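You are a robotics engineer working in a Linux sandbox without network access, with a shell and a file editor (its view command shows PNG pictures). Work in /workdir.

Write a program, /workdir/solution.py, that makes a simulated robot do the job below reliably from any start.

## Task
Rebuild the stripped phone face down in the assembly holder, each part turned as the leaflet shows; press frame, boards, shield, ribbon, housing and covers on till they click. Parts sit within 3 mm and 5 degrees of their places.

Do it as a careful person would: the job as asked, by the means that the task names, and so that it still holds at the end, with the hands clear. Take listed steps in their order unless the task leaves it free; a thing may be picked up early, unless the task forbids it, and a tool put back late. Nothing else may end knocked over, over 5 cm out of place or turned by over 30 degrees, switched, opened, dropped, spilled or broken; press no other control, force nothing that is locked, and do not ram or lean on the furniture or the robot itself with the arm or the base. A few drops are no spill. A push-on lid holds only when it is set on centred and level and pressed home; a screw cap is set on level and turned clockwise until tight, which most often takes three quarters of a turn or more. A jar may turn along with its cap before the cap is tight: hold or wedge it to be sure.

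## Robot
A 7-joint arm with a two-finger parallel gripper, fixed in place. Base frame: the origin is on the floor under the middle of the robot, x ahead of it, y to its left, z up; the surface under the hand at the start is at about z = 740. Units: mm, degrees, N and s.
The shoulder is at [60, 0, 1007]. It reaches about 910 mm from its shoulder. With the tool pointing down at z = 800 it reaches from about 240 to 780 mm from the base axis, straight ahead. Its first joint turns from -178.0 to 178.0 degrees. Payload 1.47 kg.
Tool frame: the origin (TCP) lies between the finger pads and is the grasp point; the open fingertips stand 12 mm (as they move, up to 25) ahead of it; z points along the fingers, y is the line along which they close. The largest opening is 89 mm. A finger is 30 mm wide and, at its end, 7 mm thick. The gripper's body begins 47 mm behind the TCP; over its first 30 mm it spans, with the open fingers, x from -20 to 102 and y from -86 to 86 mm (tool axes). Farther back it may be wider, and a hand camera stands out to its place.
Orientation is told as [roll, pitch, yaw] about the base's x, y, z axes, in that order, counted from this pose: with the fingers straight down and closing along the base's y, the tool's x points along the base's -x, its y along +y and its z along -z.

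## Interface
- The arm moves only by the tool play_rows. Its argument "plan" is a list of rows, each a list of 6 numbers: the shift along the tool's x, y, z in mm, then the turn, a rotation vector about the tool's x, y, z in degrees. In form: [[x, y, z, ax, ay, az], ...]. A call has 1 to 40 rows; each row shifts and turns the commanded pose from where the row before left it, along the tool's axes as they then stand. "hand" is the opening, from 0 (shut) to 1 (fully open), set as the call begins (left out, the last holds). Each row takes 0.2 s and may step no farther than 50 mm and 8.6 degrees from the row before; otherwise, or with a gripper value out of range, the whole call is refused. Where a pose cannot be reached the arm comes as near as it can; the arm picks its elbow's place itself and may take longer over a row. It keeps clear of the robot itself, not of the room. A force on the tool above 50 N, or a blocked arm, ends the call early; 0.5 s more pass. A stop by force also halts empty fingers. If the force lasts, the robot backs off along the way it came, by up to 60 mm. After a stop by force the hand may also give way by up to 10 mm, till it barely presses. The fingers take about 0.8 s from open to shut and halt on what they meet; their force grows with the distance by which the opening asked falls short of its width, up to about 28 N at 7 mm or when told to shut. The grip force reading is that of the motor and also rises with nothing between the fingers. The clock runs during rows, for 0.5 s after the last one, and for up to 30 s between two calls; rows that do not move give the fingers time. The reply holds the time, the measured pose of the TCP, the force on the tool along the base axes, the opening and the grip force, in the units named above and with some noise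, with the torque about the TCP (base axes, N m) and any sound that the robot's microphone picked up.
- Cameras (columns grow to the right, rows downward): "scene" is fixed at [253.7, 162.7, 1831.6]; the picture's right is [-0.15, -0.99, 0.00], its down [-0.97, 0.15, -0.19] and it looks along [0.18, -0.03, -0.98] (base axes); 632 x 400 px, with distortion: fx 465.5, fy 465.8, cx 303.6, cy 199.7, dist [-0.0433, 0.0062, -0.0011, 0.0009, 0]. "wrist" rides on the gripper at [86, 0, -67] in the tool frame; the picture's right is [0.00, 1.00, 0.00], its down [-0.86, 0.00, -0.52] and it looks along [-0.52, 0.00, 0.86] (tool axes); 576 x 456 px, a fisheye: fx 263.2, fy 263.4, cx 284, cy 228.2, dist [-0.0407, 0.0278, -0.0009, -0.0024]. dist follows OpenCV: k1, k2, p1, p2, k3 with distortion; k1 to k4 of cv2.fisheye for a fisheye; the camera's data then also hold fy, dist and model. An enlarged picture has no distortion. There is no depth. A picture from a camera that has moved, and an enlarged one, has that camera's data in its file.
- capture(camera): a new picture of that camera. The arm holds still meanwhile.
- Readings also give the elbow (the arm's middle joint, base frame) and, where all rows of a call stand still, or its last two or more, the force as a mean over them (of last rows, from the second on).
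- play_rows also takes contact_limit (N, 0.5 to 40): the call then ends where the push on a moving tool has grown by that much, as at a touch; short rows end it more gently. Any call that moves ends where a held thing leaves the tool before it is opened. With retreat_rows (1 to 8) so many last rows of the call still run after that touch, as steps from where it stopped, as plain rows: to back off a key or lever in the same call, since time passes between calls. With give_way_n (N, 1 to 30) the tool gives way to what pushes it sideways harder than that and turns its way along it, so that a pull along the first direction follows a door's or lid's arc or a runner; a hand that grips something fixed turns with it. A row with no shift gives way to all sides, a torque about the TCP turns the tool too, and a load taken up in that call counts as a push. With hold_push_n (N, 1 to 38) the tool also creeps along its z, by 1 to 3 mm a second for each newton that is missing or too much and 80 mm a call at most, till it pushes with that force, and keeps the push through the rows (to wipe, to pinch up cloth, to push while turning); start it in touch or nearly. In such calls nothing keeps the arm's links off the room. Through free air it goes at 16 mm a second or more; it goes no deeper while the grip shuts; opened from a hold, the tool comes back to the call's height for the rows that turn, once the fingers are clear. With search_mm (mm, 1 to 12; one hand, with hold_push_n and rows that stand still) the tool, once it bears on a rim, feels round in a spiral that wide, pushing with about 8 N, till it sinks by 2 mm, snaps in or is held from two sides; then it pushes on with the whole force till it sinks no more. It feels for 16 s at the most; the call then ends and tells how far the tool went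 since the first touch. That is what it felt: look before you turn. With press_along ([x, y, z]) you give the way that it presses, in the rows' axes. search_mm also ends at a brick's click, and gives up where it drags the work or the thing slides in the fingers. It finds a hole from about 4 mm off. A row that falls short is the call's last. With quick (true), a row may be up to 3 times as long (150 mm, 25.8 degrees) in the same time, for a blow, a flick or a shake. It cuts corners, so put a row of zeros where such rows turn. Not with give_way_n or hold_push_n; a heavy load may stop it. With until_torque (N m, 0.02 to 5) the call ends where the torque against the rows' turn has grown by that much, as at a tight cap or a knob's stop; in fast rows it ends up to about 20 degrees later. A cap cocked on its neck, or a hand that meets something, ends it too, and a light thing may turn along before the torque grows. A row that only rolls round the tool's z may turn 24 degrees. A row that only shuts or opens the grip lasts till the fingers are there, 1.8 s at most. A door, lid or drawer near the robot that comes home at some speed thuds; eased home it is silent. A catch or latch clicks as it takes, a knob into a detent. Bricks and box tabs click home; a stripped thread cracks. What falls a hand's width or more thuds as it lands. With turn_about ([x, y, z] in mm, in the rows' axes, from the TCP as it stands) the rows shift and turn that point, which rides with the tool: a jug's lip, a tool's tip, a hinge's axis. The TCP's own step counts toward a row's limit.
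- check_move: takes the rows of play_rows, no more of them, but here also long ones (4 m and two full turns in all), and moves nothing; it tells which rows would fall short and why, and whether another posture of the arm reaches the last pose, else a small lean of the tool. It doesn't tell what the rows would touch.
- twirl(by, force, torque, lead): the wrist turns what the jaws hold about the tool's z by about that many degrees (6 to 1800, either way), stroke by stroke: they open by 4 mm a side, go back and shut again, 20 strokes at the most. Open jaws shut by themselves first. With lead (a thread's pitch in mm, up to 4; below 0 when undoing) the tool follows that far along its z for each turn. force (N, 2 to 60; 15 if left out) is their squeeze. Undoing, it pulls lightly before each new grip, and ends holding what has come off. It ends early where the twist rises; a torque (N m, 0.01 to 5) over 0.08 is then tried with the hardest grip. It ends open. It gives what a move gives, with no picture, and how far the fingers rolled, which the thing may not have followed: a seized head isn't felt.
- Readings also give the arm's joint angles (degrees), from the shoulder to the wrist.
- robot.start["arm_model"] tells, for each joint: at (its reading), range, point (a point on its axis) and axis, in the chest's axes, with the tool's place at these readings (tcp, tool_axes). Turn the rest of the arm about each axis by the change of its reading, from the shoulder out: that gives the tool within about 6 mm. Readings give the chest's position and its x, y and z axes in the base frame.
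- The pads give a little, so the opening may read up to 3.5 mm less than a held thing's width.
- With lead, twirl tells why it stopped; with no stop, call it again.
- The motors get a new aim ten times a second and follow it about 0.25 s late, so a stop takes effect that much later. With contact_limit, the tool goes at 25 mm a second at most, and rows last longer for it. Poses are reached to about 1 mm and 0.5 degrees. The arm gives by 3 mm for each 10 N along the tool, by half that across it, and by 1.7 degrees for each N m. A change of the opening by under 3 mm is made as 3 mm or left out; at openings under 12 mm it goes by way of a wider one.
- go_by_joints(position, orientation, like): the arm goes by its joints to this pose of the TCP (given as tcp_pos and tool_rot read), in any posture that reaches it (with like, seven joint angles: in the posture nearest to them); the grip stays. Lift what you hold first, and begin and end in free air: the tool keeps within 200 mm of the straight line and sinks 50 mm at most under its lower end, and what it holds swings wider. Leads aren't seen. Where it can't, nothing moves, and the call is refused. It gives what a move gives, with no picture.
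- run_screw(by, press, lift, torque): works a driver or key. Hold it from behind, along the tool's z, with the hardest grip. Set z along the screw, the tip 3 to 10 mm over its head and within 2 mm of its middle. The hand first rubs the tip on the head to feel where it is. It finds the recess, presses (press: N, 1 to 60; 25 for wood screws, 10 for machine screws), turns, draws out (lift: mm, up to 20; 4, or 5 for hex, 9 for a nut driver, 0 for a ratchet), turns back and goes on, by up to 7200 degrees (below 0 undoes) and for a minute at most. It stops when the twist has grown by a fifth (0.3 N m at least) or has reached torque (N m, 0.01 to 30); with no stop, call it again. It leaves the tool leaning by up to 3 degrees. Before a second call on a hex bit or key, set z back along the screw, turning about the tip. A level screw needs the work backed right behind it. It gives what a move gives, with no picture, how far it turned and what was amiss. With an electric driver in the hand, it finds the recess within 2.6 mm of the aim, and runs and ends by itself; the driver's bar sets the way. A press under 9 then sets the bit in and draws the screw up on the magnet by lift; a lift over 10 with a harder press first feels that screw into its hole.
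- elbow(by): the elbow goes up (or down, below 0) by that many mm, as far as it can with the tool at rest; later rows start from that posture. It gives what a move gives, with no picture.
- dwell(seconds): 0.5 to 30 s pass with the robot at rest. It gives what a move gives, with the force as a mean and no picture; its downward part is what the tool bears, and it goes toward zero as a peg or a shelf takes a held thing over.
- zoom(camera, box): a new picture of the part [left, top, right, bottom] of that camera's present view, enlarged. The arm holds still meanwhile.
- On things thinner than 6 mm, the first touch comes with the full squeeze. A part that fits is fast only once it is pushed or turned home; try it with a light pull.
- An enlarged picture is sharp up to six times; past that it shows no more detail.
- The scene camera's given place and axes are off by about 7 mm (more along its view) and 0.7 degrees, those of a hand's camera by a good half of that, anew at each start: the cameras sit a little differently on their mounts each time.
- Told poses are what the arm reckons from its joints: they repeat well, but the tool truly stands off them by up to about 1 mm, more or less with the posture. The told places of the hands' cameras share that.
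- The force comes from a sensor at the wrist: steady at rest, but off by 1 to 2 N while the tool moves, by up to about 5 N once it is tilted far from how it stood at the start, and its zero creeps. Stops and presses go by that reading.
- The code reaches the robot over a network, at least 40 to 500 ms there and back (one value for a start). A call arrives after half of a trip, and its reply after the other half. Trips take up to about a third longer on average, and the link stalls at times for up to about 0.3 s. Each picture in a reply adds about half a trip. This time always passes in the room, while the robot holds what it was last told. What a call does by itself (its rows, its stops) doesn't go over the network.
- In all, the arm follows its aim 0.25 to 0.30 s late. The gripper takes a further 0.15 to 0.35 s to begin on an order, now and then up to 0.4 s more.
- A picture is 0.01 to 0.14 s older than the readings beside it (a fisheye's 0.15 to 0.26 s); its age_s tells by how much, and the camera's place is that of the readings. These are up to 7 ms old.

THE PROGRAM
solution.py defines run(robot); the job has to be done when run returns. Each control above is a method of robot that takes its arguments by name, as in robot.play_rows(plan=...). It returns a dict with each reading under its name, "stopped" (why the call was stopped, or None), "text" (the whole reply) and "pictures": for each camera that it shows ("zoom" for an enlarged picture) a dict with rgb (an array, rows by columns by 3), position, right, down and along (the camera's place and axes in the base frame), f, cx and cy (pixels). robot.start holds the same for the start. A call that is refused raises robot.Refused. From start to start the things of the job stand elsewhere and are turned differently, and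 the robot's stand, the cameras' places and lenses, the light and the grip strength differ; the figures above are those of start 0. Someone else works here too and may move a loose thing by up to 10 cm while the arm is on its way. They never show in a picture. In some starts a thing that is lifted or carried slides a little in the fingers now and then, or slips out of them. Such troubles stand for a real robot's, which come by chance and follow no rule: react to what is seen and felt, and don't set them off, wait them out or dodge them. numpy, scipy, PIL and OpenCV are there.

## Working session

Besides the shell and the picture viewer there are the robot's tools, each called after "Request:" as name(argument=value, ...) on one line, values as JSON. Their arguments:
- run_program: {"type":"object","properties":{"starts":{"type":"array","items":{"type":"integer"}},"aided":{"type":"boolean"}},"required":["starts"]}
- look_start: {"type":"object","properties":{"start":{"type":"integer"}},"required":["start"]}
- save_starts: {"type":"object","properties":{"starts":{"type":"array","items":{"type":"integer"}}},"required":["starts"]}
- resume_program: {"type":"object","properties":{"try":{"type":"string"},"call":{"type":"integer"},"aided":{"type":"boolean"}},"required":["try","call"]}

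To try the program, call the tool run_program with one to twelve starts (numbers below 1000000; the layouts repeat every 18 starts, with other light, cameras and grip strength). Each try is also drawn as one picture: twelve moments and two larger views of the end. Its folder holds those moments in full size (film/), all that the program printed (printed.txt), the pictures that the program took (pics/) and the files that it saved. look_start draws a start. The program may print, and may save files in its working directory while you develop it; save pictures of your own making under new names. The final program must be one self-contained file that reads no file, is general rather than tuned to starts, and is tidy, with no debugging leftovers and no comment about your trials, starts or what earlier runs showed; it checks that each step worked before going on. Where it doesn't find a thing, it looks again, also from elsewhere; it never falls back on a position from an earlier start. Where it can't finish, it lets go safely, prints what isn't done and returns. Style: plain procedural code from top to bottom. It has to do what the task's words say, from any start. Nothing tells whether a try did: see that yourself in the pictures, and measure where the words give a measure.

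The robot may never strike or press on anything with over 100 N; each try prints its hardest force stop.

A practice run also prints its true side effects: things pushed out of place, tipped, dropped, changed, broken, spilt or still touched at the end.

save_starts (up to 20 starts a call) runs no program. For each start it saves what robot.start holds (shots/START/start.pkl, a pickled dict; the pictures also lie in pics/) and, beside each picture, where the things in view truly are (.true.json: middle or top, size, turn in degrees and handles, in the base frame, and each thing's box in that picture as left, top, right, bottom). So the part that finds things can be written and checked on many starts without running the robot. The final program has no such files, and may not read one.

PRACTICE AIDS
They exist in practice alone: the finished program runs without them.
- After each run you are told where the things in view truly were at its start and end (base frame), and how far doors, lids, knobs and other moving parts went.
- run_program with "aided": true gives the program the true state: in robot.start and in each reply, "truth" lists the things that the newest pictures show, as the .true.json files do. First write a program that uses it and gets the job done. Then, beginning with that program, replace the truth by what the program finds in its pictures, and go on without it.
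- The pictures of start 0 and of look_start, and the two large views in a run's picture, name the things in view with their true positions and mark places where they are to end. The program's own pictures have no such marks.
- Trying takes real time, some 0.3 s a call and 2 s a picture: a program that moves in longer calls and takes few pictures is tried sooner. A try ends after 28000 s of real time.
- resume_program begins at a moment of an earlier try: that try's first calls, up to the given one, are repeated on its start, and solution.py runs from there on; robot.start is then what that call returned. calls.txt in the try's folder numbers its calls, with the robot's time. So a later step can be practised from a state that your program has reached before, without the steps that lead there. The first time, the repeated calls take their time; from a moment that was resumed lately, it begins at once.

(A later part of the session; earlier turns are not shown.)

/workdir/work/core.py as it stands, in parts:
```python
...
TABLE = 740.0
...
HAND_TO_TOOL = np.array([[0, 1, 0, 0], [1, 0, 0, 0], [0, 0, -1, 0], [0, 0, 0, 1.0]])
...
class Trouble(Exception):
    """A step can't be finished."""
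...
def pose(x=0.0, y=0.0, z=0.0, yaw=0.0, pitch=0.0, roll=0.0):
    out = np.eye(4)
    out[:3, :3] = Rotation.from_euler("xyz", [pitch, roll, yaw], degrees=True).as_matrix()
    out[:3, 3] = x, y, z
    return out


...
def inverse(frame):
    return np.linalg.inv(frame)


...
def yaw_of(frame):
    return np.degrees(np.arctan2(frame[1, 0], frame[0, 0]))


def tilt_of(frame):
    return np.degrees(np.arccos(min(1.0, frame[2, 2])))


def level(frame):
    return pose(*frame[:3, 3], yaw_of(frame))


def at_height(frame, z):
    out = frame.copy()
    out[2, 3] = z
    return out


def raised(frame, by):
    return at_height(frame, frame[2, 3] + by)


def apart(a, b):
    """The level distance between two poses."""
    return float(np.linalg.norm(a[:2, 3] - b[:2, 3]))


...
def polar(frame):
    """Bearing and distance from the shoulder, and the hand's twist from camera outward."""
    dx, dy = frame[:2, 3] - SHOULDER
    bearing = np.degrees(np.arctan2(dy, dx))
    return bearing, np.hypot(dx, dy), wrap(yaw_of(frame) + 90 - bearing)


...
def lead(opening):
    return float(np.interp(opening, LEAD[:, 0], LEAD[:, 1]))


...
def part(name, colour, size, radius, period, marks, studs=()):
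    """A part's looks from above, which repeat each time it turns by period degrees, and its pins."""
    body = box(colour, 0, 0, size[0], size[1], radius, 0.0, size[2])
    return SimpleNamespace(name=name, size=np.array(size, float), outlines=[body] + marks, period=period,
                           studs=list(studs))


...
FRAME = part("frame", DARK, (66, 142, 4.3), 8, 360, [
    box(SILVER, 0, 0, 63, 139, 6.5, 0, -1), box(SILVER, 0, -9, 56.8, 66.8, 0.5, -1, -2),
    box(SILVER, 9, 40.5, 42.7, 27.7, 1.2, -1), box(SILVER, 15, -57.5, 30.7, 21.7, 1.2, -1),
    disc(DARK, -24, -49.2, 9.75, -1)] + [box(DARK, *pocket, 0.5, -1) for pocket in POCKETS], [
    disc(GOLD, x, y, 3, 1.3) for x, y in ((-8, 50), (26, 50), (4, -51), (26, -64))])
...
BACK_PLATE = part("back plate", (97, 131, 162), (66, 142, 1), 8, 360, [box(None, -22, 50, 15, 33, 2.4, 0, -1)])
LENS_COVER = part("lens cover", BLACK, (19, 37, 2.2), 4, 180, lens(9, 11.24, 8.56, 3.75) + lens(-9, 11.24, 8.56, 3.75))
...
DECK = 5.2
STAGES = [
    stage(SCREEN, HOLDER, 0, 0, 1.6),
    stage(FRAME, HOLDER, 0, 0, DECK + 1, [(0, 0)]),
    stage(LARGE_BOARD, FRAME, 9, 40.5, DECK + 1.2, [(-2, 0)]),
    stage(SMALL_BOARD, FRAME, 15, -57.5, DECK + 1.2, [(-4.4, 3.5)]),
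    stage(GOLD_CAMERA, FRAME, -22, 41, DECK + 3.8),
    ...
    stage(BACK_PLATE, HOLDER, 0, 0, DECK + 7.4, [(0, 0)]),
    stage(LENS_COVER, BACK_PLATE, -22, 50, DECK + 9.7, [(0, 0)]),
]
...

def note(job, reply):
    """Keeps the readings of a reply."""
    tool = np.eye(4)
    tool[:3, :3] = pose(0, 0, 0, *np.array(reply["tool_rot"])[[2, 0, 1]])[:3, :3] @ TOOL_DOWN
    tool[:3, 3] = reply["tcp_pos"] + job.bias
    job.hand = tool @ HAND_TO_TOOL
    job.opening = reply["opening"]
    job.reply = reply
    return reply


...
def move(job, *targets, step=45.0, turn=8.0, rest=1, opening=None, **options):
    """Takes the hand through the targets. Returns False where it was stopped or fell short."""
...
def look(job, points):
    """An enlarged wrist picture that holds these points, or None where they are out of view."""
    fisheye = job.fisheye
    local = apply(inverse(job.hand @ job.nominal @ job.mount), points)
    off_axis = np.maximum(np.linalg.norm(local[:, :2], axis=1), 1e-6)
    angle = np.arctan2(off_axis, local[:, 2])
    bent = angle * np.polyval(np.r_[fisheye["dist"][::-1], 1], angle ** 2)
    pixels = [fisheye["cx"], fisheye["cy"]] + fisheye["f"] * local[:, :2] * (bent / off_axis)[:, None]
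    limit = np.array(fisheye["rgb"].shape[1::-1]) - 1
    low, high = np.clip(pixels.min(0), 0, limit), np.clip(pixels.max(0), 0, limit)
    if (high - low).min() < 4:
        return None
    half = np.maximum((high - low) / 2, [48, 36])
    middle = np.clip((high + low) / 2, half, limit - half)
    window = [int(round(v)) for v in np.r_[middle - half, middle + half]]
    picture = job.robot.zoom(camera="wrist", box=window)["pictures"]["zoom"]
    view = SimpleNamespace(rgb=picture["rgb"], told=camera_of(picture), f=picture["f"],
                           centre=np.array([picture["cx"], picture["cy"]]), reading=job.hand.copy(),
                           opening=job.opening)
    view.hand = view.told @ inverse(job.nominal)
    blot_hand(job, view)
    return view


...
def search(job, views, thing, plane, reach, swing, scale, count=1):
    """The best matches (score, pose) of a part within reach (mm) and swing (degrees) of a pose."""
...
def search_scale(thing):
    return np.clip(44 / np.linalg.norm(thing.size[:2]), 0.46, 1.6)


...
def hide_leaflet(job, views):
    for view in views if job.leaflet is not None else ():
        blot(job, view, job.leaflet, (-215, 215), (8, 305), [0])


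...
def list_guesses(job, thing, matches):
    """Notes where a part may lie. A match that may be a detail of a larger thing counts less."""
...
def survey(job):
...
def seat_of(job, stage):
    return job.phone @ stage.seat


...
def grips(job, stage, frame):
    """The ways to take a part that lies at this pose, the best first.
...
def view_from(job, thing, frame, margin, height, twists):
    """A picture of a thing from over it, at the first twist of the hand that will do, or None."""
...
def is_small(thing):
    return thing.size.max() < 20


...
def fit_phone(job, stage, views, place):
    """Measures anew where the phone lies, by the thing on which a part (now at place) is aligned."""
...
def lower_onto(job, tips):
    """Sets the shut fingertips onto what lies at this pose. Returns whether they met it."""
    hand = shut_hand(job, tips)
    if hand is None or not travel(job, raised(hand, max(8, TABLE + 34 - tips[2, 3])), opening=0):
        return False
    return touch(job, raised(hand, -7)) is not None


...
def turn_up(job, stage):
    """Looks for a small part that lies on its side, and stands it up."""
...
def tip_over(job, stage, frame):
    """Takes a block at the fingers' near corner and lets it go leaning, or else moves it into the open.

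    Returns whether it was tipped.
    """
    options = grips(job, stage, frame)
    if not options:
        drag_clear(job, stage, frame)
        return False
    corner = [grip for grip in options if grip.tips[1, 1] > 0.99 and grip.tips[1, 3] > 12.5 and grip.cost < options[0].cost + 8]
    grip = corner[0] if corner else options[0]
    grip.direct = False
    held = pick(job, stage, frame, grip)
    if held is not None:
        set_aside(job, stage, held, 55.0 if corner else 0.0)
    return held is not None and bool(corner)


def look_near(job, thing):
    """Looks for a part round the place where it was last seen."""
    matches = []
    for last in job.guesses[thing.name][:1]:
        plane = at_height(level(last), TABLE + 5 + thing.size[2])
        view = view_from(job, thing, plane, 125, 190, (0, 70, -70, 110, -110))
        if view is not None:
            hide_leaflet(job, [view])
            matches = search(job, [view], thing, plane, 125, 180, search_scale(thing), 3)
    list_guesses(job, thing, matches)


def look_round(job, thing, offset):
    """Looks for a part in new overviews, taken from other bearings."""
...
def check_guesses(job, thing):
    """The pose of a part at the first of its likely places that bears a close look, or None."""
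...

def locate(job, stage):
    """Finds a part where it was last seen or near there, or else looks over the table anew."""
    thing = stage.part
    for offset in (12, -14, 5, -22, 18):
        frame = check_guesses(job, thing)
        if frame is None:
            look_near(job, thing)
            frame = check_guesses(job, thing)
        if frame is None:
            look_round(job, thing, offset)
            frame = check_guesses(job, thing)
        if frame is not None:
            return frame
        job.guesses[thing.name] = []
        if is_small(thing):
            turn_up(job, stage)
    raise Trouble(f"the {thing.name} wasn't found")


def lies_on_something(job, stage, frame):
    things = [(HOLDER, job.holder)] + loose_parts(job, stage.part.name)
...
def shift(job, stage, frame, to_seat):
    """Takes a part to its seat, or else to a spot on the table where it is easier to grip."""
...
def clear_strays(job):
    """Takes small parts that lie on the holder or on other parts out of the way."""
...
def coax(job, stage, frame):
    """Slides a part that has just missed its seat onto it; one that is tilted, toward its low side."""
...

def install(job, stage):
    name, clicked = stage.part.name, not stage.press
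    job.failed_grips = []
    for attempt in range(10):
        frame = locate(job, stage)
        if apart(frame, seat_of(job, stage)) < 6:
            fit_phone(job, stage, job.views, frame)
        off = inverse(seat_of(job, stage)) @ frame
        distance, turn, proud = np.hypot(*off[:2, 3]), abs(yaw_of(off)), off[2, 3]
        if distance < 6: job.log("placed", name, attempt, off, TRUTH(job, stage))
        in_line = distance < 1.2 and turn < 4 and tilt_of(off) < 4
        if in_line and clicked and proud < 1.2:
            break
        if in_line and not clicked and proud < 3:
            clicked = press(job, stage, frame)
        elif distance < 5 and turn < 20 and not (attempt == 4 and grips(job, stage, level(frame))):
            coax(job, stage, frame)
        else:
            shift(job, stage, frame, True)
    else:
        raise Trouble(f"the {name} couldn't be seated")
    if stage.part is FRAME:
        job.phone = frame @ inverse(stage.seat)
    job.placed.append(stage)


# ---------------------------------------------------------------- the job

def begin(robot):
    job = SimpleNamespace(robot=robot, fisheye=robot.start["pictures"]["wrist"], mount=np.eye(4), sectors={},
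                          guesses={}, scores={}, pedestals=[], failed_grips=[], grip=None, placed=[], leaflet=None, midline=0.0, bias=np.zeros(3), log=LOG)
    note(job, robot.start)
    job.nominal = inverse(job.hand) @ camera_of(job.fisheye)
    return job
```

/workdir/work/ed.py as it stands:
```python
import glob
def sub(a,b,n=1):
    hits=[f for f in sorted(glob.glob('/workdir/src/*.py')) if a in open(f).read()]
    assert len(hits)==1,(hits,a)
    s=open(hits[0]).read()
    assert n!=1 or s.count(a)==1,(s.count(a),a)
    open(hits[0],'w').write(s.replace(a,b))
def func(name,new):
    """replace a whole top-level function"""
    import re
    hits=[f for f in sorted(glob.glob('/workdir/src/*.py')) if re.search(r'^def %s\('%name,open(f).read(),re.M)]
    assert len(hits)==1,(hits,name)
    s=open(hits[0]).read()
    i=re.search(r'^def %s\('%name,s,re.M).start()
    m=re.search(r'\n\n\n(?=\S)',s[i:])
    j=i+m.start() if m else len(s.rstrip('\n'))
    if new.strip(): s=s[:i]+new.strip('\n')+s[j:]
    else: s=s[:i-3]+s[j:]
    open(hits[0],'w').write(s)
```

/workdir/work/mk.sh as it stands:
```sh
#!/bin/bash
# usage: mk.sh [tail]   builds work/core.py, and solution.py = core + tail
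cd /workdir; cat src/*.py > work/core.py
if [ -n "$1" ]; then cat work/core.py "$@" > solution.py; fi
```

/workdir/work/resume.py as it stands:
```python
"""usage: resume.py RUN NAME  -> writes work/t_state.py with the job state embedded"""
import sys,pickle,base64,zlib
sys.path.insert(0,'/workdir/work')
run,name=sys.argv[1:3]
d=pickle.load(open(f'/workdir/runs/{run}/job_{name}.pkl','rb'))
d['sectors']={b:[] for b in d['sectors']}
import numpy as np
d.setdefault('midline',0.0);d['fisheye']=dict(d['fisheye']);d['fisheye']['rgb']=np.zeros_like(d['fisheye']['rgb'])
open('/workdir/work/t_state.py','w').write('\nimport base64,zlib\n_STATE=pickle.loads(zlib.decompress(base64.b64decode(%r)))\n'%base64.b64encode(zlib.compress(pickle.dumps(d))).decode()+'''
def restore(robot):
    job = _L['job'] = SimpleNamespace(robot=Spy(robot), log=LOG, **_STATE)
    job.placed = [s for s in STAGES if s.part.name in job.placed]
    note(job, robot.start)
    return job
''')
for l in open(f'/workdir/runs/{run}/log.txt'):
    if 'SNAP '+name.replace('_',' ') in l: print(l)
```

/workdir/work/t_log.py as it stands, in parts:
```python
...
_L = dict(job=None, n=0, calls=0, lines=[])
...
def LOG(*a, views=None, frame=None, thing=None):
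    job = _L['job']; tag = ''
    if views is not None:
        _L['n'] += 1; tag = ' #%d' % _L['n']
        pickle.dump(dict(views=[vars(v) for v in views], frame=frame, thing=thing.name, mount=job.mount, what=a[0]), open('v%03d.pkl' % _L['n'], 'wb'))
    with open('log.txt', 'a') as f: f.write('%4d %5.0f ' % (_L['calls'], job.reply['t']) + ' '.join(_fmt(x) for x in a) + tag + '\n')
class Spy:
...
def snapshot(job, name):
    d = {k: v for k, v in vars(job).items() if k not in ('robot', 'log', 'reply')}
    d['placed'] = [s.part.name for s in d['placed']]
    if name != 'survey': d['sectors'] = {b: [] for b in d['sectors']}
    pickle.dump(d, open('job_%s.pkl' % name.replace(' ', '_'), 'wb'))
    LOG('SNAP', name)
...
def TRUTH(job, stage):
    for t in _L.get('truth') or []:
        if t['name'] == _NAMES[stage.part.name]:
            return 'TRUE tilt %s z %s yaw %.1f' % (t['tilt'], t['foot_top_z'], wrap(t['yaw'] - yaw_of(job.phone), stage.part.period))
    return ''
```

Request:
resume_program(try="031_start12", call=575, aided=true)

```text
start 12: the program ran to its end; ended at 1275 s after 43 calls; force stops 0; side effects: none; picture: runs/033_start12/film.png
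truly, at the start (base frame, mm): copper backed screen middle [385.0, 610.0, 754.0], turned -10.0 degrees; large camera module middle [491.0, 537.0, 756.0], turned -43.0 degrees; gold camera module middle [523.0, 508.0, 756.0], turned -43.0 degrees; red ear speaker middle [495.0, 477.0, 755.0], turned -43.0 degrees; black loudspeaker middle [406.0, 445.0, 756.0], turned -43.0 degrees; yellow headphone jack middle [466.0, 446.0, 756.0], turned -43.0 degrees; white pouch battery middle [563.0, 206.0, 755.0], turned -51.0 degrees; pocketed middle frame middle [287.0, 626.0, 756.0], turned -10.0 degrees; large teal circuit board middle [661.0, 309.0, 754.0], turned -51.0 degrees; small teal port board middle [622.0, 278.0, 755.0], turned -51.0 degrees; silver shield can middle [438.0, 415.0, 754.0], turned -43.0 degrees; orange ribbon link middle [672.0, 261.0, 753.0], turned -51.0 degrees; black inner housing middle [689.0, 118.0, 752.0], turned -65.0 degrees; steel blue back plate middle [730.0, 27.0, 754.0], turned -65.0 degrees; twin lens cover middle [391.0, 396.0, 755.0], turned -43.0 degrees; circuit rest middle [610.0, 245.0, 746.0], turned -51.0 degrees
truly, at the end (base frame, mm): copper backed screen middle [546.0, 369.0, 759.0], turned -45.0 degrees; pocketed middle frame middle [546.0, 369.0, 763.0], turned -45.0 degrees; black inner housing middle [546.0, 369.0, 767.0], turned -45.0 degrees; steel blue back plate middle [546.0, 369.0, 770.0], turned -45.0 degrees; twin lens cover middle [566.0, 420.0, 771.0], turned -45.0 degrees; circuit rest middle [610.0, 245.0, 746.0], turned -51.0 degrees; small parts rest middle [450.0, 461.0, 746.0], turned -43.0 degrees; phone rebuild leaflet middle [764.0, 500.0, 873.0], turned -51.0 degrees; wide parts rest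 middle [336.0, 618.0, 746.0], turned -10.0 degrees; wide parts rest middle [709.0, 73.0, 746.0], turned -65.0 degrees
```

```bash
cd /workdir; grep -v TEXT runs/033_start12/log.txt | cut -c1-330
```

```text
   2  1180 lens touch 1.13
   3  1183 lens 8 None [-0.3, 0.3, 9.0] (-0.06 0.18 0.33 | 0.21 | 0.7 0.1)
   4  1186 lens 12 None [0.1, 0.0, 12.5] (-0.21 0.17 0.04 | 0.21 | 1.0 0.1)
   5  1188 lens 14 snap [1.3, 1.9, 14.1] (-0.09 0.28 -0.66 | 0.21 | 1.1 -0.0)
   6  1190 lens up None
   7  1190 {'name': 'steel blue back plate', 'centre': [546.0, 369.0, 770.0], 'size': [66.0, 142.0, 1.0], 'yaw': -45.0, 'tilt': 0, 'foot_top_z': [769.0, 771.0]}
   7  1190 {'name': 'twin lens cover', 'centre': [566.0, 420.0, 771.0], 'size': [19.0, 37.0, 3.0], 'yaw': -45.0, 'tilt': 0, 'foot_top_z': [770.0, 773.0]}
   9  1194 lens2 touch 0.03
  10  1197 lens2 14 None [-0.9, -0.4, 15.6] (-0.22 -4.43 -0.57 | 0.21 | 1.0 -0.0)
  11  1199 lens2 20 None [-0.5, 0.1, 21.3] (-0.29 -4.85 -0.87 | 0.21 | 1.5 -0.0)
  12  1202 lens2 26 pop [0.4, -0.2, 27.5] (-0.31 -4.79 -0.97 | 0.10 | 1.8 -0.1)
  13  1205 lens2 32 None [-0.2, 0.2, 34.3] (-0.31 -4.81 -1.06 | 0.20 | 2.1 -0.1)
  14  1207 lens2 38 None [-0.1, -0.4, 40.2] (-0.34 -4.75 -1.16 | 0.10 | 2.4 -0.2)
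  15  1209 lens2 up None
  16  1209 {'name': 'steel blue back plate', 'centre': [546.0, 369.0, 770.0], 'size': [66.0, 142.0, 1.0], 'yaw': -45.0, 'tilt': 0, 'foot_top_z': [769.0, 771.0]}
  16  1209 {'name': 'twin lens cover', 'centre': [565.0, 420.0, 771.0], 'size': [19.0, 37.0, 3.0], 'yaw': -45.0, 'tilt': 1, 'foot_top_z': [769.0, 773.0]}
  18  1213 lens3 touch 0.14
  19  1216 lens3 14 None [-4.5, -3.7, 14.1] (-0.16 -5.95 -0.78 | -0.40 | -0.9 0.2)
  20  1218 lens3 20 None [-7.9, -6.1, 20.3] (0.09 -5.60 -1.27 | -0.39 | -0.9 0.1)
  21  1221 lens3 26 None [-8.7, -7.0, 25.2] (0.16 -5.30 -1.38 | -0.39 | -0.7 0.1)
  22  1224 lens3 32 pop, snap [-12.1, -9.8, 32.8] (0.38 -4.90 -1.37 | -0.39 | -0.6 0.1)
  23  1226 lens3 up pop
  24  1226 {'name': 'steel blue back plate', 'centre': [546.0, 369.0, 770.0], 'size': [66.0, 142.0, 1.0], 'yaw': -46.0, 'tilt': 0, 'foot_top_z': [769.0, 771.0]}
  24  1226 {'name': 'twin lens cover', 'centre': [566.0, 420.0, 771.0], 'size': [19.0, 37.0, 3.0], 'yaw': -46.0, 'tilt': 0, 'foot_top_z': [770.0, 773.0]}
  26  1230 lens4 touch -0.26
  27  1232 lens4 14 None [1.3, 1.9, 13.7] (0.09 -4.41 -0.68 | -0.29 | -0.1 0.1)
  28  1235 lens4 20 None [1.9, 2.1, 20.6] (0.14 -4.33 -0.68 | -0.39 | 0.4 -0.0)
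  29  1237 lens4 26 None [-0.4, 0.1, 29.7] (0.21 -4.32 -0.77 | -0.39 | 0.6 -0.0)
  30  1240 lens4 32 None [2.0, 2.4, 32.8] (0.18 -4.31 -0.87 | -0.39 | 1.1 -0.1)
  31  1243 lens4 38 None [-1.1, -0.5, 3.5] (0.11 -4.63 -0.07 | -0.39 | 1.2 -0.1)
  32  1245 lens4 up None
  34  1252 plateA touch -0.26
  35  1255 plateA 20 snap, snap [-1.6, -0.7, 21.9] (0.39 1.07 -0.66 | 0.10 | 0.9 -0.3)
  36  1257 plateA 38 None [-3.2, -1.6, 42.7] (0.26 1.22 -0.65 | 0.09 | 1.4 -0.5)
  37  1260 plateA up None
  39  1264 plateB touch 0.04
  40  1267 plateB 20 None [-0.9, -0.6, 21.6] (-1.61 -10.28 -0.17 | 0.00 | 0.9 -0.2)
  41  1270 plateB 38 None [-1.2, -1.1, 41.5] (-1.59 -10.29 -0.17 | -0.00 | 1.7 -0.4)
  42  1272 plateB up None
```

```bash
cd /workdir/work; cat > e4.py <<'EOF'
from ed import *
sub('''    job.opening = reply["opening"]
    job.reply = reply
    return reply
''','''    job.opening = reply["opening"]
    job.reply = reply
    return listen(job, reply)
''')
sub('''def note(job, reply):''','''def listen(job, reply):
    """Counts the clips that hold: each snaps as it takes, and pops where it is levered open again."""
    sounds = reply.get("heard") or ""
    job.clips += sounds.count("snap") - sounds.count("pop")
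    return reply


def note(job, reply):''')
sub('''job.robot.zoom(camera="wrist", box=window)["pictures"]''','''listen(job, job.robot.zoom(camera="wrist", box=window))["pictures"]''')
sub("stage(LENS_COVER, BACK_PLATE, -22, 50, DECK + 9.7, [(0, 0)])","stage(LENS_COVER, BACK_PLATE, -22, 50, DECK + 9.7, [(0, 0), (22, -100), (36, 0)])")
func("push",'')
func("drag",'''
def lift_off(job):
    """Leaves a push upward, and takes up the commanded pose where the push has left it."""
    move(job, raised(job.aim, 30), step=6, rest=4)
    job.aim = job.hand.copy()


def drag(job, tips, start, end):
    """Drags a part from one pose to another, under the shut fingertips."""
    if lower_onto(job, tips):
        job.log("touched", job.hand[2, 3] - lead(job.opening) - tips[2, 3])
        move(job, at_height(level(end), start[2, 3]) @ inverse(level(start)) @ job.aim,
             step=1.0, turn=2.0, rest=0, hold_push_n=3.0)
        job.log("dragged", job.hand[2, 3] - lead(job.opening) - tips[2, 3], job.reply["ft_force"])
    lift_off(job)
''')
func("press",'''
def clips_due(job, stage):
    return sum(bool(other.press) for other in job.placed + [stage])


def press(job, stage, frame):
    """Pushes a part home with the shut fingers, harder by steps till it snaps.

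    The arm gives outward under a load, so the push is aimed a little toward the shoulder.
    """
    for x, y in stage.press:
        if job.clips < clips_due(job, stage) and lower_onto(job, level(frame) @ pose(x, y)):
            bearing = np.radians(polar(job.hand)[0])
            way = (job.aim @ HAND_TO_TOOL)[:3, :3].T @ [-0.32 * np.cos(bearing), -0.32 * np.sin(bearing), -0.95]
            for force in (14, 17, 21, 27, 38):
                move(job, rest=9, hold_push_n=force, press_along=way.tolist())
                job.log("press", force, job.reply.get("heard"), inverse(seat_of(job, stage)) @ job.hand @ pose(z=-lead(0)), job.reply["ft_force"])
                if "snap" in (job.reply.get("heard") or ""):
                    break
            lift_off(job)
''')
func("install",'''
def install(job, stage):
    """Brings a part onto its seat and presses it home, with a look after each step."""
    name, presses = stage.part.name, 0
    job.failed_grips = []
    for attempt in range(10):
        frame = locate(job, stage)
        if apart(frame, seat_of(job, stage)) < 6:
            fit_phone(job, stage, job.views, frame)
        off = inverse(seat_of(job, stage)) @ frame
        distance, turn, proud = np.hypot(*off[:2, 3]), abs(yaw_of(off)), off[2, 3]
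        if distance < 6: job.log("placed", name, attempt, off, job.clips - clips_due(job, stage), TRUTH(job, stage))
        in_line = distance < 1.2 and turn < 4 and tilt_of(off) < 4
        loose = stage.press and job.clips < clips_due(job, stage) and presses < 3
        if in_line and not loose and proud < 1.2:
            break
        if in_line and loose and proud < 3:
            press(job, stage, frame)
            presses += 1
        elif distance < 5 and turn < 20 and not (attempt == 4 and grips(job, stage, level(frame))):
            coax(job, stage, frame)
        else:
            shift(job, stage, frame, True)
    else:
        raise Trouble(f"the {name} couldn't be seated")
    if job.clips < clips_due(job, stage):
        print(f"The {name} lies flush, but no click was heard.")
        job.log("NOTE no click")
    if stage.part is FRAME:
        job.phone = frame @ inverse(stage.seat)
    job.clips = clips_due(job, stage)
    job.placed.append(stage)
''')
sub("grip.tips[1, 3] > 12.5 and grip.cost < options[0].cost + 8]","grip.tips[1, 3] > 12.5 and grip.depth > 5]")
func("locate",'''
def locate(job, stage):
    """Finds a part where it was last seen or near there, or else looks over the table anew."""
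    thing = stage.part
    for offset in (12, -14, 5, None):
        last = job.guesses[thing.name][:1]
        frame = check_guesses(job, thing)
        if frame is None and last:
            look_near(job, thing, last[0])
            frame = check_guesses(job, thing)
        if frame is None and offset is not None:
            look_round(job, thing, offset)
            frame = check_guesses(job, thing)
        if frame is not None:
            return frame
        job.guesses[thing.name] = []
        if is_small(thing) and offset is not None:
            turn_up(job, stage)
    raise Trouble(f"the {thing.name} wasn't found")
''')
func("look_near",'''
def look_near(job, thing, last):
    """Looks for a part round the place where it was last seen."""
    plane = at_height(level(last), TABLE + 5 + thing.size[2])
    view = view_from(job, thing, plane, 125, 190, (0, 70, -70, 110, -110))
    if view is not None:
        hide_leaflet(job, [view])
        list_guesses(job, thing, search(job, [view], thing, plane, 125, 180, search_scale(thing), 3))
''')
sub("placed=[], leaflet=None,","placed=[], clips=0, leaflet=None,")
EOF
python3 e4.py; cd ..; cat > work/t_first.py <<'EOF'
def run(robot):
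    job = _L['job'] = begin(Spy(robot))
    try:
        survey(job); snapshot(job, 'survey')
        clear_strays(job); snapshot(job, 'strays')
        for stage in STAGES:
            install(job, stage); snapshot(job, stage.part.name)
    except Exception:
        LOG('FAIL', traceback.format_exc()[-400:].replace('\n', ' '))
EOF
cat > work/t_stray.py <<'EOF'
def run(robot):
    job = _L['job'] = begin(Spy(robot))
    try:
        survey(job); snapshot(job, 'survey')
        clear_strays(job); snapshot(job, 'strays')
    except Exception:
        LOG('FAIL', traceback.format_exc()[-400:].replace('\n', ' '))
EOF
python3 - <<'EOF'
s=open('/workdir/work/sm.py').read()
s=s.replace("""re.search(r'FAIL|LOST|SLID|NOPICK|drag|touched|press \\d+ False|aside|stray |side\\?|face |TEXT|NOTE',l) and not re.search(r'press 26 False',l)""","""re.search(r'FAIL|LOST|SLID|NOPICK|SHORT|coax|touched|press 38 None|aside|stray |side\\?|face |TEXT|NOTE|guesses.*[^)]\\]',l) or ('guesses' in l and int(l.split()[1])>75)""")
open('/workdir/work/sm.py','w').write(s)
EOF
sed -i "s/d.setdefault('midline',0.0)/d.setdefault('clips',0)/" work/resume.py; work/mk.sh work/t_log.py work/t_first.py
```

```text
(no output)
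```

Request:
run_program(starts=[16,4], aided=true)

```text
start 16: the program ran to its end; ended at 1206 s after 498 calls; force stops 0; side effects: none; picture: runs/034_start16/film.png
truly, at the start (base frame, mm): copper backed screen middle [451.0, 295.0, 754.0], turned -121.0 degrees; large camera module middle [557.0, 182.0, 756.0], turned -92.0 degrees; gold camera module middle [556.0, 139.0, 756.0], turned -92.0 degrees; red ear speaker middle [514.0, 140.0, 755.0], turned -92.0 degrees; round vibration motor middle [473.0, 185.0, 755.0], turned -92.0 degrees; black loudspeaker middle [431.0, 187.0, 756.0], turned -92.0 degrees; yellow headphone jack middle [472.0, 141.0, 756.0], turned -92.0 degrees; white pouch battery middle [436.0, -117.0, 755.0], turned -90.0 degrees; pocketed middle frame middle [504.0, 381.0, 756.0], turned -121.0 degrees; large teal circuit board middle [577.0, -99.0, 754.0], turned -90.0 degrees; small teal port board middle [527.0, -99.0, 755.0], turned -90.0 degrees; silver shield can middle [430.0, 143.0, 754.0], turned -92.0 degrees; orange ribbon link middle [555.0, -143.0, 753.0], turned -90.0 degrees; black inner housing middle [462.0, -244.0, 752.0], turned -123.0 degrees; steel blue back plate middle [408.0, -328.0, 754.0], turned -123.0 degrees; twin lens cover middle [385.0, 166.0, 755.0], turned -92.0 degrees
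truly, at the end (base frame, mm): copper backed screen middle [497.0, 25.0, 759.0], turned -90.0 degrees; large camera module middle [556.0, 46.0, 764.0], turned -90.0 degrees; gold camera module middle [538.0, 47.0, 764.0], turned -91.0 degrees; blue selfie camera middle [559.0, 26.0, 764.0], turned 90.0 degrees; red ear speaker middle [558.0, 7.0, 764.0], turned -90.0 degrees; round vibration motor middle [448.0, 50.0, 764.0], turned -95.0 degrees; black loudspeaker middle [435.0, 47.0, 767.0], turned -89.0 degrees; yellow headphone jack middle [472.0, 141.0, 756.0], turned -92.0 degrees; white pouch battery middle [436.0, -117.0, 755.0], turned -90.0 degrees; pocketed middle frame middle [497.0, 25.0, 763.0], turned -91.0 degrees; large teal circuit board middle [537.0, 16.0, 765.0], turned -90.0 degrees; small teal port board middle [439.0, 11.0, 765.0], turned -91.0 degrees; silver shield can middle [430.0, 143.0, 754.0], turned -92.0 degrees; orange ribbon link middle [555.0, -143.0, 753.0], turned -90.0 degrees; black inner housing middle [462.0, -244.0, 752.0], turned -123.0 degrees; steel blue back plate middle [408.0, -328.0, 754.0], turned -123.0 degrees

start 4: the program ran to its end; ended at 1223 s after 595 calls; force stops 0; side effects: none; picture: runs/034_start4/film.png
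truly, at the start (base frame, mm): copper backed screen middle [323.0, 609.0, 754.0], turned -29.0 degrees; large camera module middle [353.0, 487.0, 756.0], turned -31.0 degrees; gold camera module middle [390.0, 464.0, 756.0], turned -31.0 degrees; red ear speaker middle [369.0, 428.0, 755.0], turned -31.0 degrees; black loudspeaker middle [287.0, 379.0, 756.0], turned -31.0 degrees; yellow headphone jack middle [347.0, 392.0, 756.0], turned -31.0 degrees; white pouch battery middle [471.0, 199.0, 755.0], turned -47.0 degrees; pocketed middle frame middle [236.0, 657.0, 756.0], turned -29.0 degrees; large teal circuit board middle [562.0, 308.0, 754.0], turned -47.0 degrees; small teal port board middle [526.0, 274.0, 755.0], turned -47.0 degrees; silver shield can middle [325.0, 356.0, 754.0], turned -31.0 degrees; orange ribbon link middle [576.0, 261.0, 753.0], turned -47.0 degrees; black inner housing middle [661.0, 158.0, 752.0], turned -70.0 degrees; steel blue back plate middle [694.0, 64.0, 754.0], turned -70.0 degrees; twin lens cover middle [282.0, 328.0, 755.0], turned -31.0 degrees; small parts rest middle [328.0, 403.0, 746.0], turned -31.0 degrees
truly, at the end (base frame, mm): copper backed screen middle [440.0, 334.0, 759.0], turned -45.0 degrees; pocketed middle frame middle [440.0, 334.0, 763.0], turned -45.0 degrees; black inner housing middle [440.0, 334.0, 767.0], turned -45.0 degrees; steel blue back plate middle [440.0, 334.0, 770.0], turned -45.0 degrees; twin lens cover middle [459.0, 384.0, 771.0], turned -45.0 degrees; small parts rest middle [328.0, 403.0, 746.0], turned -31.0 degrees; circuit rest middle [516.0, 240.0, 746.0], turned -47.0 degrees; phone rebuild leaflet middle [635.0, 494.0, 873.0], turned -39.0 degrees; wide parts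 rest middle [280.0, 633.0, 746.0], turned -29.0 degrees; wide parts rest middle [678.0, 111.0, 746.0], turned -70.0 degrees
```

```bash
cd /workdir; N=30 python3 work/sm.py 034; grep " press .* snap" runs/034*/log.txt | cut -d: -f2 | cut -c1-120
```

```text
== 034_start16 9 parts  498  1206 
  36   101 guesses selfie camera [(0.12, 521.0, -110.0, -178), (0.12, 412.0, -6.0, -178), (0.12, 588.0, -81.0, 170)]
  51   118 guesses selfie camera [(0.19, 500.0, 94.0, -72), (0.15, 521.0, -92.0, -93), (0.14, 522.0, -109.0, -95), (0.12, 587.0, -80.0,
  53   127 side? 0.81 (485.13 -70.93 748.00 | 179.29 | 0.0 0.0)
  59   148 face 0.04 (485.55 -71.15 747.59 | -176.97 | 0.0 0.0) #3
  61   156 face 0.65 (485.55 -71.15 747.59 | 3.03 | 0.0 0.0) #4
  63   164 SHORT 4.13 6.50
  71   185 aside selfie camera (365.84 25.65 748.00 | -89.81 | 0.0 0.0) (365.92 25.72 747.99 | -89.70 | -0.1 -0.1)
  79   203 face 0.74 (366.73 24.89 748.16 | -89.23 | 0.0 0.0) #6
  86   228 aside selfie camera (365.84 25.65 748.00 | 0.19 | 0.0 0.0) (366.44 25.32 746.52 | 0.20 | 55.1 0.0)
  92   242 stray selfie camera (366.90 26.43 745.37 | -89.52 | -0.0 0.0) (-0.78 -130.95 -4.16 | 0.30 | -0.1 0.0) False
 180   454 placed large board 1 (0.30 -0.35 1.26 | 0.47 | -2.9 -0.2) -1 TRUE tilt 0 z [765.0, 767.0] yaw 0.4
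 220   552 coax [-0.57 -0.16]
 222   559 touched 1.28
 228   572 placed small board 3 (-0.13 0.05 0.67 | -0.38 | 0.1 -0.2) 0 TRUE tilt 0 z [763.0, 768.0] yaw -0.6
 297   723 placed ear speaker 1 (-0.13 0.12 1.02 | 0.35 | 0.1 0.1) 0 TRUE tilt 0 z [761.0, 766.0] yaw 0.4
 375   895 guesses loudspeaker [(0.16, 373.0, 170.0, -90), (0.15, 391.0, 169.0, -90), (0.1, 430.0, 140.0, -10)]
 398   934 guesses loudspeaker [(0.2, 655.0, 227.0, -77), (0.19, 643.0, 298.0, -77), (0.19, 649.0, 264.0, -77), (0.13, 393.0, 167.0, -9
 404   952 side? 0.80 (432.60 44.69 751.00 | -85.20 | 0.0 0.0)
 408   968 side? 0.74 (439.74 -151.23 751.00 | 1.20 | 0.0 0.0)
 412   977 side? 0.76 (597.74 -140.01 757.00 | -88.59 | 0.0 0.0)
 416   991 side? 0.74 (429.93 42.21 757.00 | -88.59 | 0.0 0.0)
 435  1020 guesses loudspeaker [(0.21, 260.0, -343.0, 174), (0.2, 647.0, 293.0, -78), (0.14, 394.0, 166.0, -91), (0.14, 376.0, 167.0, -
 441  1048 side? 0.77 (269.63 -145.10 751.00 | -92.80 | 0.0 0.0)
 445  1066 side? 0.75 (428.53 40.88 751.00 | -86.40 | 0.0 0.0)
 449  1077 side? 0.76 (435.15 34.65 757.00 | -178.12 | 0.0 0.0)
 453  1090 side? 0.75 (596.70 -141.54 757.00 | -93.41 | 0.0 0.0)
 472  1117 guesses loudspeaker [(0.25, 644.0, 295.0, -84), (0.24, 509.0, 281.0, -121), (0.21, 544.0, 338.0, -121), (0.14, 393.0, 167.0,
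 482  1151 side? 0.72 (432.32 47.00 751.00 | -85.00 | 0.0 0.0)
 486  1168 side? 0.70 (545.21 47.47 751.00 | -85.00 | 0.0 0.0)
 490  1179 side? 0.75 (429.15 25.15 757.00 | -85.24 | 0.0 0.0)
== 034_start4 17 parts  595  1223 
  51   114 guesses large camera [(0.37, 277.0, 319.0, -20), (0.36, 287.0, 335.0, -20), (0.09, 435.0, 377.0, -45)]
  79   150 guesses large camera [(0.74, 355.0, 486.0, -30), (0.4, 279.0, 320.0, -17), (0.37, 288.0, 335.0, -17), (0.19, 192.0, 625.0, -
  83   165 stray large camera (353.37 486.16 758.71 | -31.26 | 0.1 0.0) (-169.57 46.35 9.00 | 13.78 | -0.0 -0.0) False
  87   174 stray selfie camera (324.84 620.28 760.07 | -5.16 | 0.1 -0.1) (-284.63 120.94 10.17 | 39.88 | -0.0 -0.1) True
  95   193 aside selfie camera (344.15 237.34 745.00 | -45.04 | 0.0 0.0) (344.26 236.89 746.55 | -45.25 | 0.1 -0.0)
 101   206 stray selfie camera (344.17 236.75 745.37 | -45.14 | 0.0 -0.1) (0.43 -136.40 -3.97 | -0.10 | -0.0 -0.1) False
 243   506 placed gold camera 1 (-0.22 1.76 1.12 | 0.22 | 14.6 0.2) 0 TRUE tilt 15 z [761.0, 770.0] yaw 0.2
 243   506 coax [-3.53 -3.92]
 245   512 touched 0.36
 251   526 placed gold camera 2 (0.21 -0.39 0.02 | -0.27 | -0.2 0.2) 0 TRUE tilt 0 z [761.0, 767.0] yaw 0.1
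 334   685 SLID vibration motor (-0.03 -0.55 -0.53 | -0.00 | -0.4 0.1)
 500  1016 SLID housing (0.17 0.00 -0.75 | 0.22 | 1.0 -0.3)
 149   383 press 17 snap (-0.20 0.64 -3.67 | -0.44 | 0.4 -0.0) [-1.4, -0.8, 17.9]
 183   464 press 14 snap (-1.24 0.28 0.55 | 0.55 | 0.6 -0.0) [0.7, -1.0, 14.8]
 215   540 press 14 snap (-3.96 2.92 2.14 | -0.27 | 0.0 0.0) [-2.6, -1.0, 15.4]
 152   321 press 17 snap (0.02 -0.23 -3.90 | -0.36 | 0.6 -0.1) [-0.1, -0.9, 18.6]
 181   384 press 17 snap (-2.02 0.99 -0.07 | -0.99 | 0.6 0.0) [0.2, -0.5, 17.1]
 213   450 press 14 snap (-4.78 3.40 1.99 | -0.76 | 0.0 -0.0) [-1.4, -0.8, 14.9]
 450   905 press 17 snap (0.12 0.69 -0.96 | 0.06 | 1.0 -0.1) [0.3, -0.4, 17.3]
 483   975 press 17 snap (0.85 0.10 -0.88 | -0.50 | 0.7 -0.1) [-0.1, -1.6, 18.7]
 519  1057 press 27 snap (0.28 42.54 -1.09 | -0.17 | 0.7 -0.2) [-0.4, -2.2, 29.1]
 554  1138 press 21 snap (0.42 0.16 -0.66 | -0.16 | 0.6 0.0) [-1.0, -1.9, 22.3]
 590  1211 press 14 snap (-0.18 0.25 -1.06 | 0.30 | 0.6 -0.2) [-0.3, -1.5, 14.7]
```

```bash
cd /workdir; awk '$1>=352 && $1<=378' runs/034_start16/log.txt | cut -c1-190;  awk '$1>=208 && $1<=228' runs/034_start16/log.txt | grep -v spot| cut -c1-190; ls -l --time-style=full-iso runs/034_*/v001.pkl runs/034_*/log.txt runs/031_*/log.txt| cut -c24-; grep -n "sight loudspeaker" runs/034_start16/log.txt | cut -c1-200
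```

```text
 352   846 spot loudspeaker 0.86 (432.54 187.50 758.00 | -92.26 | 0.0 0.0)
 354   851 spot loudspeaker 0.88 (432.08 187.52 758.00 | -91.67 | 0.0 0.0)
 354   851 sight loudspeaker 0.80 (432.79 188.21 759.09 | -91.67 | 0.2 0.0) 0.80 (432.80 188.23 759.11 | -91.66 | 0.6 0.1) #70
 354   851 grip (0.00 7.00 -6.50 | 0.00 | 0.0 0.0) True 5.26
 357   862 settle 1 [-0.17  0.25 -0.18  0.03]
 358   864 gripped 16.90 28.00 [0.0, -0.3, 0.2]
 359   864 held loudspeaker 0.99 0.99 (0.26 -6.87 -19.20 | 0.05 | 0.8 0.4) #71
 362   870 held loudspeaker 0.96 0.96 (0.26 -6.94 -19.28 | 0.08 | 0.7 0.4) #72
 363   870 base frame 0.94 0.94 (-0.11 -0.40 -0.00 | 0.03 | 0.0 0.0) #73
 366   877 settle 2 [-0.14  0.13  0.31  0.27]
 367   878 down False (-0.17 0.30 12.49 | -0.27 | 0.6 0.5) [-0.3, -0.4, -0.2]
 371   887 spot loudspeaker 0.13 (433.36 53.50 766.32 | -92.70 | 0.0 0.0)
 373   892 spot loudspeaker 0.07 (424.72 51.02 766.32 | -88.78 | 0.0 0.0)
 375   895 guesses loudspeaker [(0.16, 373.0, 170.0, -90), (0.15, 391.0, 169.0, -90), (0.1, 430.0, 140.0, -10)]
 377   901 spot loudspeaker 0.11 (373.18 162.34 750.00 | -93.68 | 0.0 0.0)
 212   531 sight small board 0.68 (439.91 11.67 766.19 | -90.21 | -0.3 -0.0) 0.72 (440.30 11.79 766.80 | -90.05 | 0.5 -1.5) #34
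 212   531 base frame 0.73 0.73 (-0.25 0.43 -0.04 | 0.04 | 0.0 0.0) #35
 212   531 placed small board 1 (0.11 -0.32 1.84 | -0.09 | -0.3 0.1) -1 TRUE tilt 0 z [765.0, 769.0] yaw -0.9
 215   540 press 14 snap (-3.96 2.92 2.14 | -0.27 | 0.0 0.0) [-2.6, -1.0, 15.4]
 220   552 sight small board 0.75 (440.43 11.57 765.79 | -90.77 | 0.3 -0.0) 0.76 (440.45 11.56 765.83 | -90.64 | 0.7 -0.3) #36
 220   552 base frame 0.69 0.69 (0.26 0.01 0.01 | -0.22 | -0.0 -0.0) #37
 220   552 placed small board 2 (-0.05 0.18 1.43 | -0.43 | 0.3 0.1) 0 TRUE tilt 0 z [763.0, 768.0] yaw -0.7
 220   552 coax [-0.57 -0.16]
 222   559 touched 1.28
 223   560 dragged 1.18 [1.8, -1.7, 2.0]
 228   572 sight small board 0.74 (440.23 11.81 765.05 | -90.80 | 0.0 -0.3) 0.76 (440.27 11.81 765.24 | -90.45 | 0.8 -1.6) #38
 228   572 base frame 0.75 0.75 (-0.17 -0.07 0.02 | -0.07 | -0.0 -0.0) #39
 228   572 placed small board 3 (-0.13 0.05 0.67 | -0.38 | 0.1 -0.2) 0 TRUE tilt 0 z [763.0, 768.0] yaw -0.6
 228   572 SNAP small board
t   45230 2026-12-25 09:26:56.674698160 +0000 runs/031_start1/log.txt
t   29374 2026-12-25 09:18:23.203410848 +0000 runs/031_start12/log.txt
t   76344 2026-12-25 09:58:23.036494441 +0000 runs/031_start16/log.txt
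t   26113 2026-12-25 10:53:15.534916596 +0000 runs/034_start16/log.txt
t 6639401 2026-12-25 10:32:35.255794732 +0000 runs/034_start16/v001.pkl
t   33435 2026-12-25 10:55:33.251845591 +0000 runs/034_start4/log.txt
t 6639401 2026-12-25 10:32:36.139352404 +0000 runs/034_start4/v001.pkl
234: 354   851 sight loudspeaker 0.80 (432.79 188.21 759.09 | -91.67 | 0.2 0.0) 0.80 (432.80 188.23 759.11 | -91.66 | 0.6 0.1) #70
257: 408   968 sight loudspeaker 0.42 (437.96 34.11 746.73 | -90.58 | -0.0 0.1) 0.44 (438.06 34.22 747.52 | -90.45 | 2.2 -0.1) #74
261: 412   977 sight loudspeaker 0.33 (426.78 -136.92 715.76 | -179.79 | -0.0 0.0) 0.33 (425.77 -136.36 713.52 | -179.92 | -3.6 0.4) #75
265: 416   991 sight loudspeaker 0.39 (595.25 -140.98 753.67 | -89.97 | 0.0 0.3) 0.54 (595.24 -141.65 753.38 | -91.15 | -6.9 3.1) #76
269: 420  1001 sight loudspeaker 0.36 (433.31 44.65 764.88 | -90.42 | -0.2 1.0) 0.37 (433.40 44.30 765.25 | -90.71 | 1.5 3.5) #77
277: 445  1066 sight loudspeaker 0.38 (270.23 -148.61 771.42 | -89.85 | 0.1 -0.0) 0.40 (270.43 -149.00 772.07 | -89.84 | 8.7 -0.0) #78
281: 449  1077 sight loudspeaker 0.40 (437.88 34.19 746.94 | -89.15 | 0.2 -0.5) 0.44 (437.80 34.16 746.31 | -87.17 | -1.6 -5.9) #79
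285: 453  1090 sight loudspeaker 0.48 (439.07 33.38 770.87 | 179.70 | 0.5 0.1) 0.47 (439.08 33.38 770.88 | 179.63 | 0.8 0.1) #80
289: 457  1100 sight loudspeaker 0.36 (595.29 -141.01 753.64 | -90.07 | 0.0 0.7) 0.44 (595.28 -140.86 753.37 | -90.17 | -6.4 1.1) #81
294: 478  1140 sight loudspeaker 0.33 (509.10 280.11 753.34 | -121.34 | 0.4 0.0) 0.32 (509.34 280.49 753.32 | -120.59 | 2.0 -2.1) #82
300: 486  1168 sight loudspeaker 0.41 (437.00 34.30 745.55 | -89.92 | -0.3 -0.2) 0.40 (436.92 34.24 744.89 | -87.87 | -2.2 -4.2) #83
304: 490  1179 sight loudspeaker 0.41 (553.09 46.14 756.85 | -91.04 | 0.4 0.3) 0.42 (553.16 46.31 757.10 | -91.41 | 2.3 0.6) #84
308: 494  1194 sight loudspeaker 0.35 (417.11 43.60 746.63 | -90.41 | 0.0 -0.2) 0.47 (416.69 43.28 746.18 | -90.64 | 4.0 1.6) #85
312: 498  1206 sight loudspeaker 0.40 (515.29 -141.94 753.42 | -89.66 | 0.1 -0.4) 0.46 (515.32 -141.77 753.67 | -87.35 | -3.9 -6.6) #86
```

```bash
cd /workdir; awk '$1>=224 && $1<=243' runs/034_start4/log.txt | grep -v spot| cut -c1-190; cat > work/land.py <<'EOF'
import sys,glob,re,collections
R=collections.defaultdict(list)
for d in sorted(sum((glob.glob('/workdir/runs/'+a+'_*') for a in sys.argv[1:]),[])):
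    down=None
    for l in open(d+'/log.txt'):
        m=re.search(r' down (\w+) \((\S+) (\S+) (\S+) \| (\S+)',l)
        if m: down=[float(v) for v in m.groups()[1:]]
        m=re.search(r' placed ([a-z ]+) (\d) \((\S+) (\S+) (\S+) \| (\S+) \| (\S+) (\S+)\)',l)
        if m and down:
            x,y,z,yaw,p,r=map(float,m.groups()[2:]);R[m.group(1)].append('%.0f:%4.1f,%4.1f%s'%(down[2],x,y,'T' if max(abs(p),abs(r))>4 else ' '));down=None
for k,v in R.items(): print('%-15s'%k,'|'.join(v))
EOF
python3 work/land.py 029 031 034
```

```text
 225   478 settle 1 [-0.09 -0.28  0.18  0.09]
 226   480 gripped 10.80 27.80 [0.5, -0.2, 0.4]
 227   480 held gold camera 0.97 0.97 (-0.05 -5.69 -18.62 | -0.13 | 0.0 -0.5) #42
 230   485 held gold camera 0.96 0.96 (-0.06 -5.65 -18.54 | -0.11 | 0.7 -0.2) #43
 231   485 base frame 0.97 0.97 (-0.05 -0.33 -0.01 | 0.11 | 0.0 -0.0) #44
 236   494 settle 4 [0.11 0.18 0.15 0.06]
 237   495 down False (-0.17 0.00 11.63 | -0.06 | 0.9 0.0) [0.4, 0.0, 0.2]
 243   506 sight gold camera 0.60 (454.86 379.36 767.96 | -44.66 | 0.1 0.0) 0.95 (454.62 379.17 768.22 | -44.97 | 14.7 0.1) #45
 243   506 base frame 0.92 0.92 (0.00 0.30 0.01 | -0.04 | -0.0 0.0) #46
 243   506 placed gold camera 1 (-0.22 1.76 1.12 | 0.22 | 14.6 0.2) 0 TRUE tilt 15 z [761.0, 770.0] yaw 0.2
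 243   506 coax [-3.53 -3.92]
screen          5:-0.1, 0.4 |0: 0.3, 0.5 |0:-0.4,-0.1 |0:-0.1, 0.1 |0:-0.2, 0.0 |10: 0.0, 0.1 |1: 0.1, 0.1 |1: 0.1,-0.1 |1:-0.0,-0.2 
frame           7:-0.1,-0.0 |4: 0.0, 0.3 |4:-0.3,-0.0 |4: 0.0,-0.0 |8:-0.3, 0.2 |4: 0.2, 0.2 |3:-0.0, 0.2 |9:-0.1,-0.0 |5: 0.1,-0.5 
large board     7: 0.1, 0.1 |6:-0.7, 0.3 |7:-0.0, 0.5 |6: 0.0,-0.5 |7: 0.0, 0.1 |6: 0.2,-0.1 |6:-0.2, 0.2 |6: 0.3,-0.3 |6: 0.2, 0.2 
small board     5: 0.1, 0.3 |7:-0.2,-0.2 |7: 0.0, 0.3 |7:-0.2,-0.0 |6: 0.1,-0.4 |7:-0.3,-0.1 |7:-0.4, 0.2 |7: 0.1,-0.3 |7:-0.1,-0.3 
gold camera     6:-0.1, 0.3 |12: 0.1,-0.1 |5: 0.8, 0.6T|6: 0.5, 0.1 |6: 0.1, 0.2 |6:-0.0,-0.1 |6:-0.1, 0.1 |5:-0.1,-0.1 |12:-0.2, 1.8T
large camera    5: 0.1,-0.0 |5: 0.3,-0.1 |6: 1.0,-0.1T|6: 0.1,-0.3 |12: 0.0, 0.0 |5: 0.2, 0.2 |5:-0.3, 0.5 |5:-0.0, 0.2 |5:-0.2,-0.2 
ear speaker     6:-0.9, 0.1 |6:-0.1,-0.2 |4: 0.8, 0.8 |6: 0.1,-0.4 |5: 0.5,-0.2 |13: 0.0, 0.2 |6:-0.4,-0.3T|2:-0.1,-0.7 |6:-0.1, 0.1 |6:-0.5,-0.1 
selfie camera   5:-0.2,-0.3 |5:-0.1, 0.3 |6:-0.3,-0.3 |5: 0.6,-0.1 |5: 0.2, 0.4 
vibration motor 4:-0.8, 0.1 |5:-0.7, 0.1T|4: 1.4, 0.5T|4: 0.3,-0.0 |4:-0.2, 0.3T|5:-0.4, 0.0 |6:-0.1, 0.2T|5: 0.0, 0.3 |4: 0.1, 0.1 
loudspeaker     5:-0.0,-0.1 |2: 0.4, 0.5 |4: 0.1,-0.2 |4: 0.1,-0.1 |5: 0.1, 0.3 |12:-0.1, 0.5 |5: 0.3,-0.3 |12:-0.2, 0.5 
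headphone jack  7: 0.3,-0.1 |7: 0.5, 0.6 |13:-0.0, 0.3 |8:-0.2,-0.2 |7: 0.1, 0.7 |7:-0.5, 0.1 |8: 0.0, 0.3T|7: 0.1, 0.2 
battery         5: 0.2,-0.1 |4: 0.1, 0.0 |5:-0.1, 0.3 |13: 0.1,-0.4 |4:-0.0,-0.0 |4: 0.0, 0.0 |5:-0.1, 0.0 |13: 0.1,-0.1 
shield          5:-0.1,-0.2 |5: 0.2, 0.1 |6:-0.0, 0.0 |5:-0.0,-0.1 |6: 0.2,-0.0 |5:-0.2,-0.1 |5: 0.2,-0.3 |4:-0.1, 0.1 
ribbon          6:-0.0, 0.3 |7: 0.1,-0.1 |5: 0.2, 0.2 |6:-0.3,-0.9 |6: 0.2,-0.0 |6:-0.7,-0.4 |13:-1.3,-0.4 |7:-0.9,-0.6 
housing         3: 0.1,-0.2 |3: 0.3, 0.0 |3: 0.2, 0.1 |4: 0.4,-0.4 |3:-0.2, 0.0 |3: 0.2,-0.3 |3: 0.5,-0.5 |3: 0.3, 0.1 
back plate      8:-0.3,-0.3 |7: 0.0,-0.3 |7: 0.6,-0.7 |7:-0.3,-0.3 |7:-0.7, 0.0 |8: 0.1,-0.0 |7: 0.5,-0.3 |6:-0.1,-0.2 
lens cover      4: 1.2, 0.1 |4: 0.0,-0.1 |5:-0.3, 0.3 |4:-0.0, 0.2 |4:-0.3, 0.1 |5: 0.1,-0.5 |4:-0.2, 0.3 |4:-0.1,-0.0 
```

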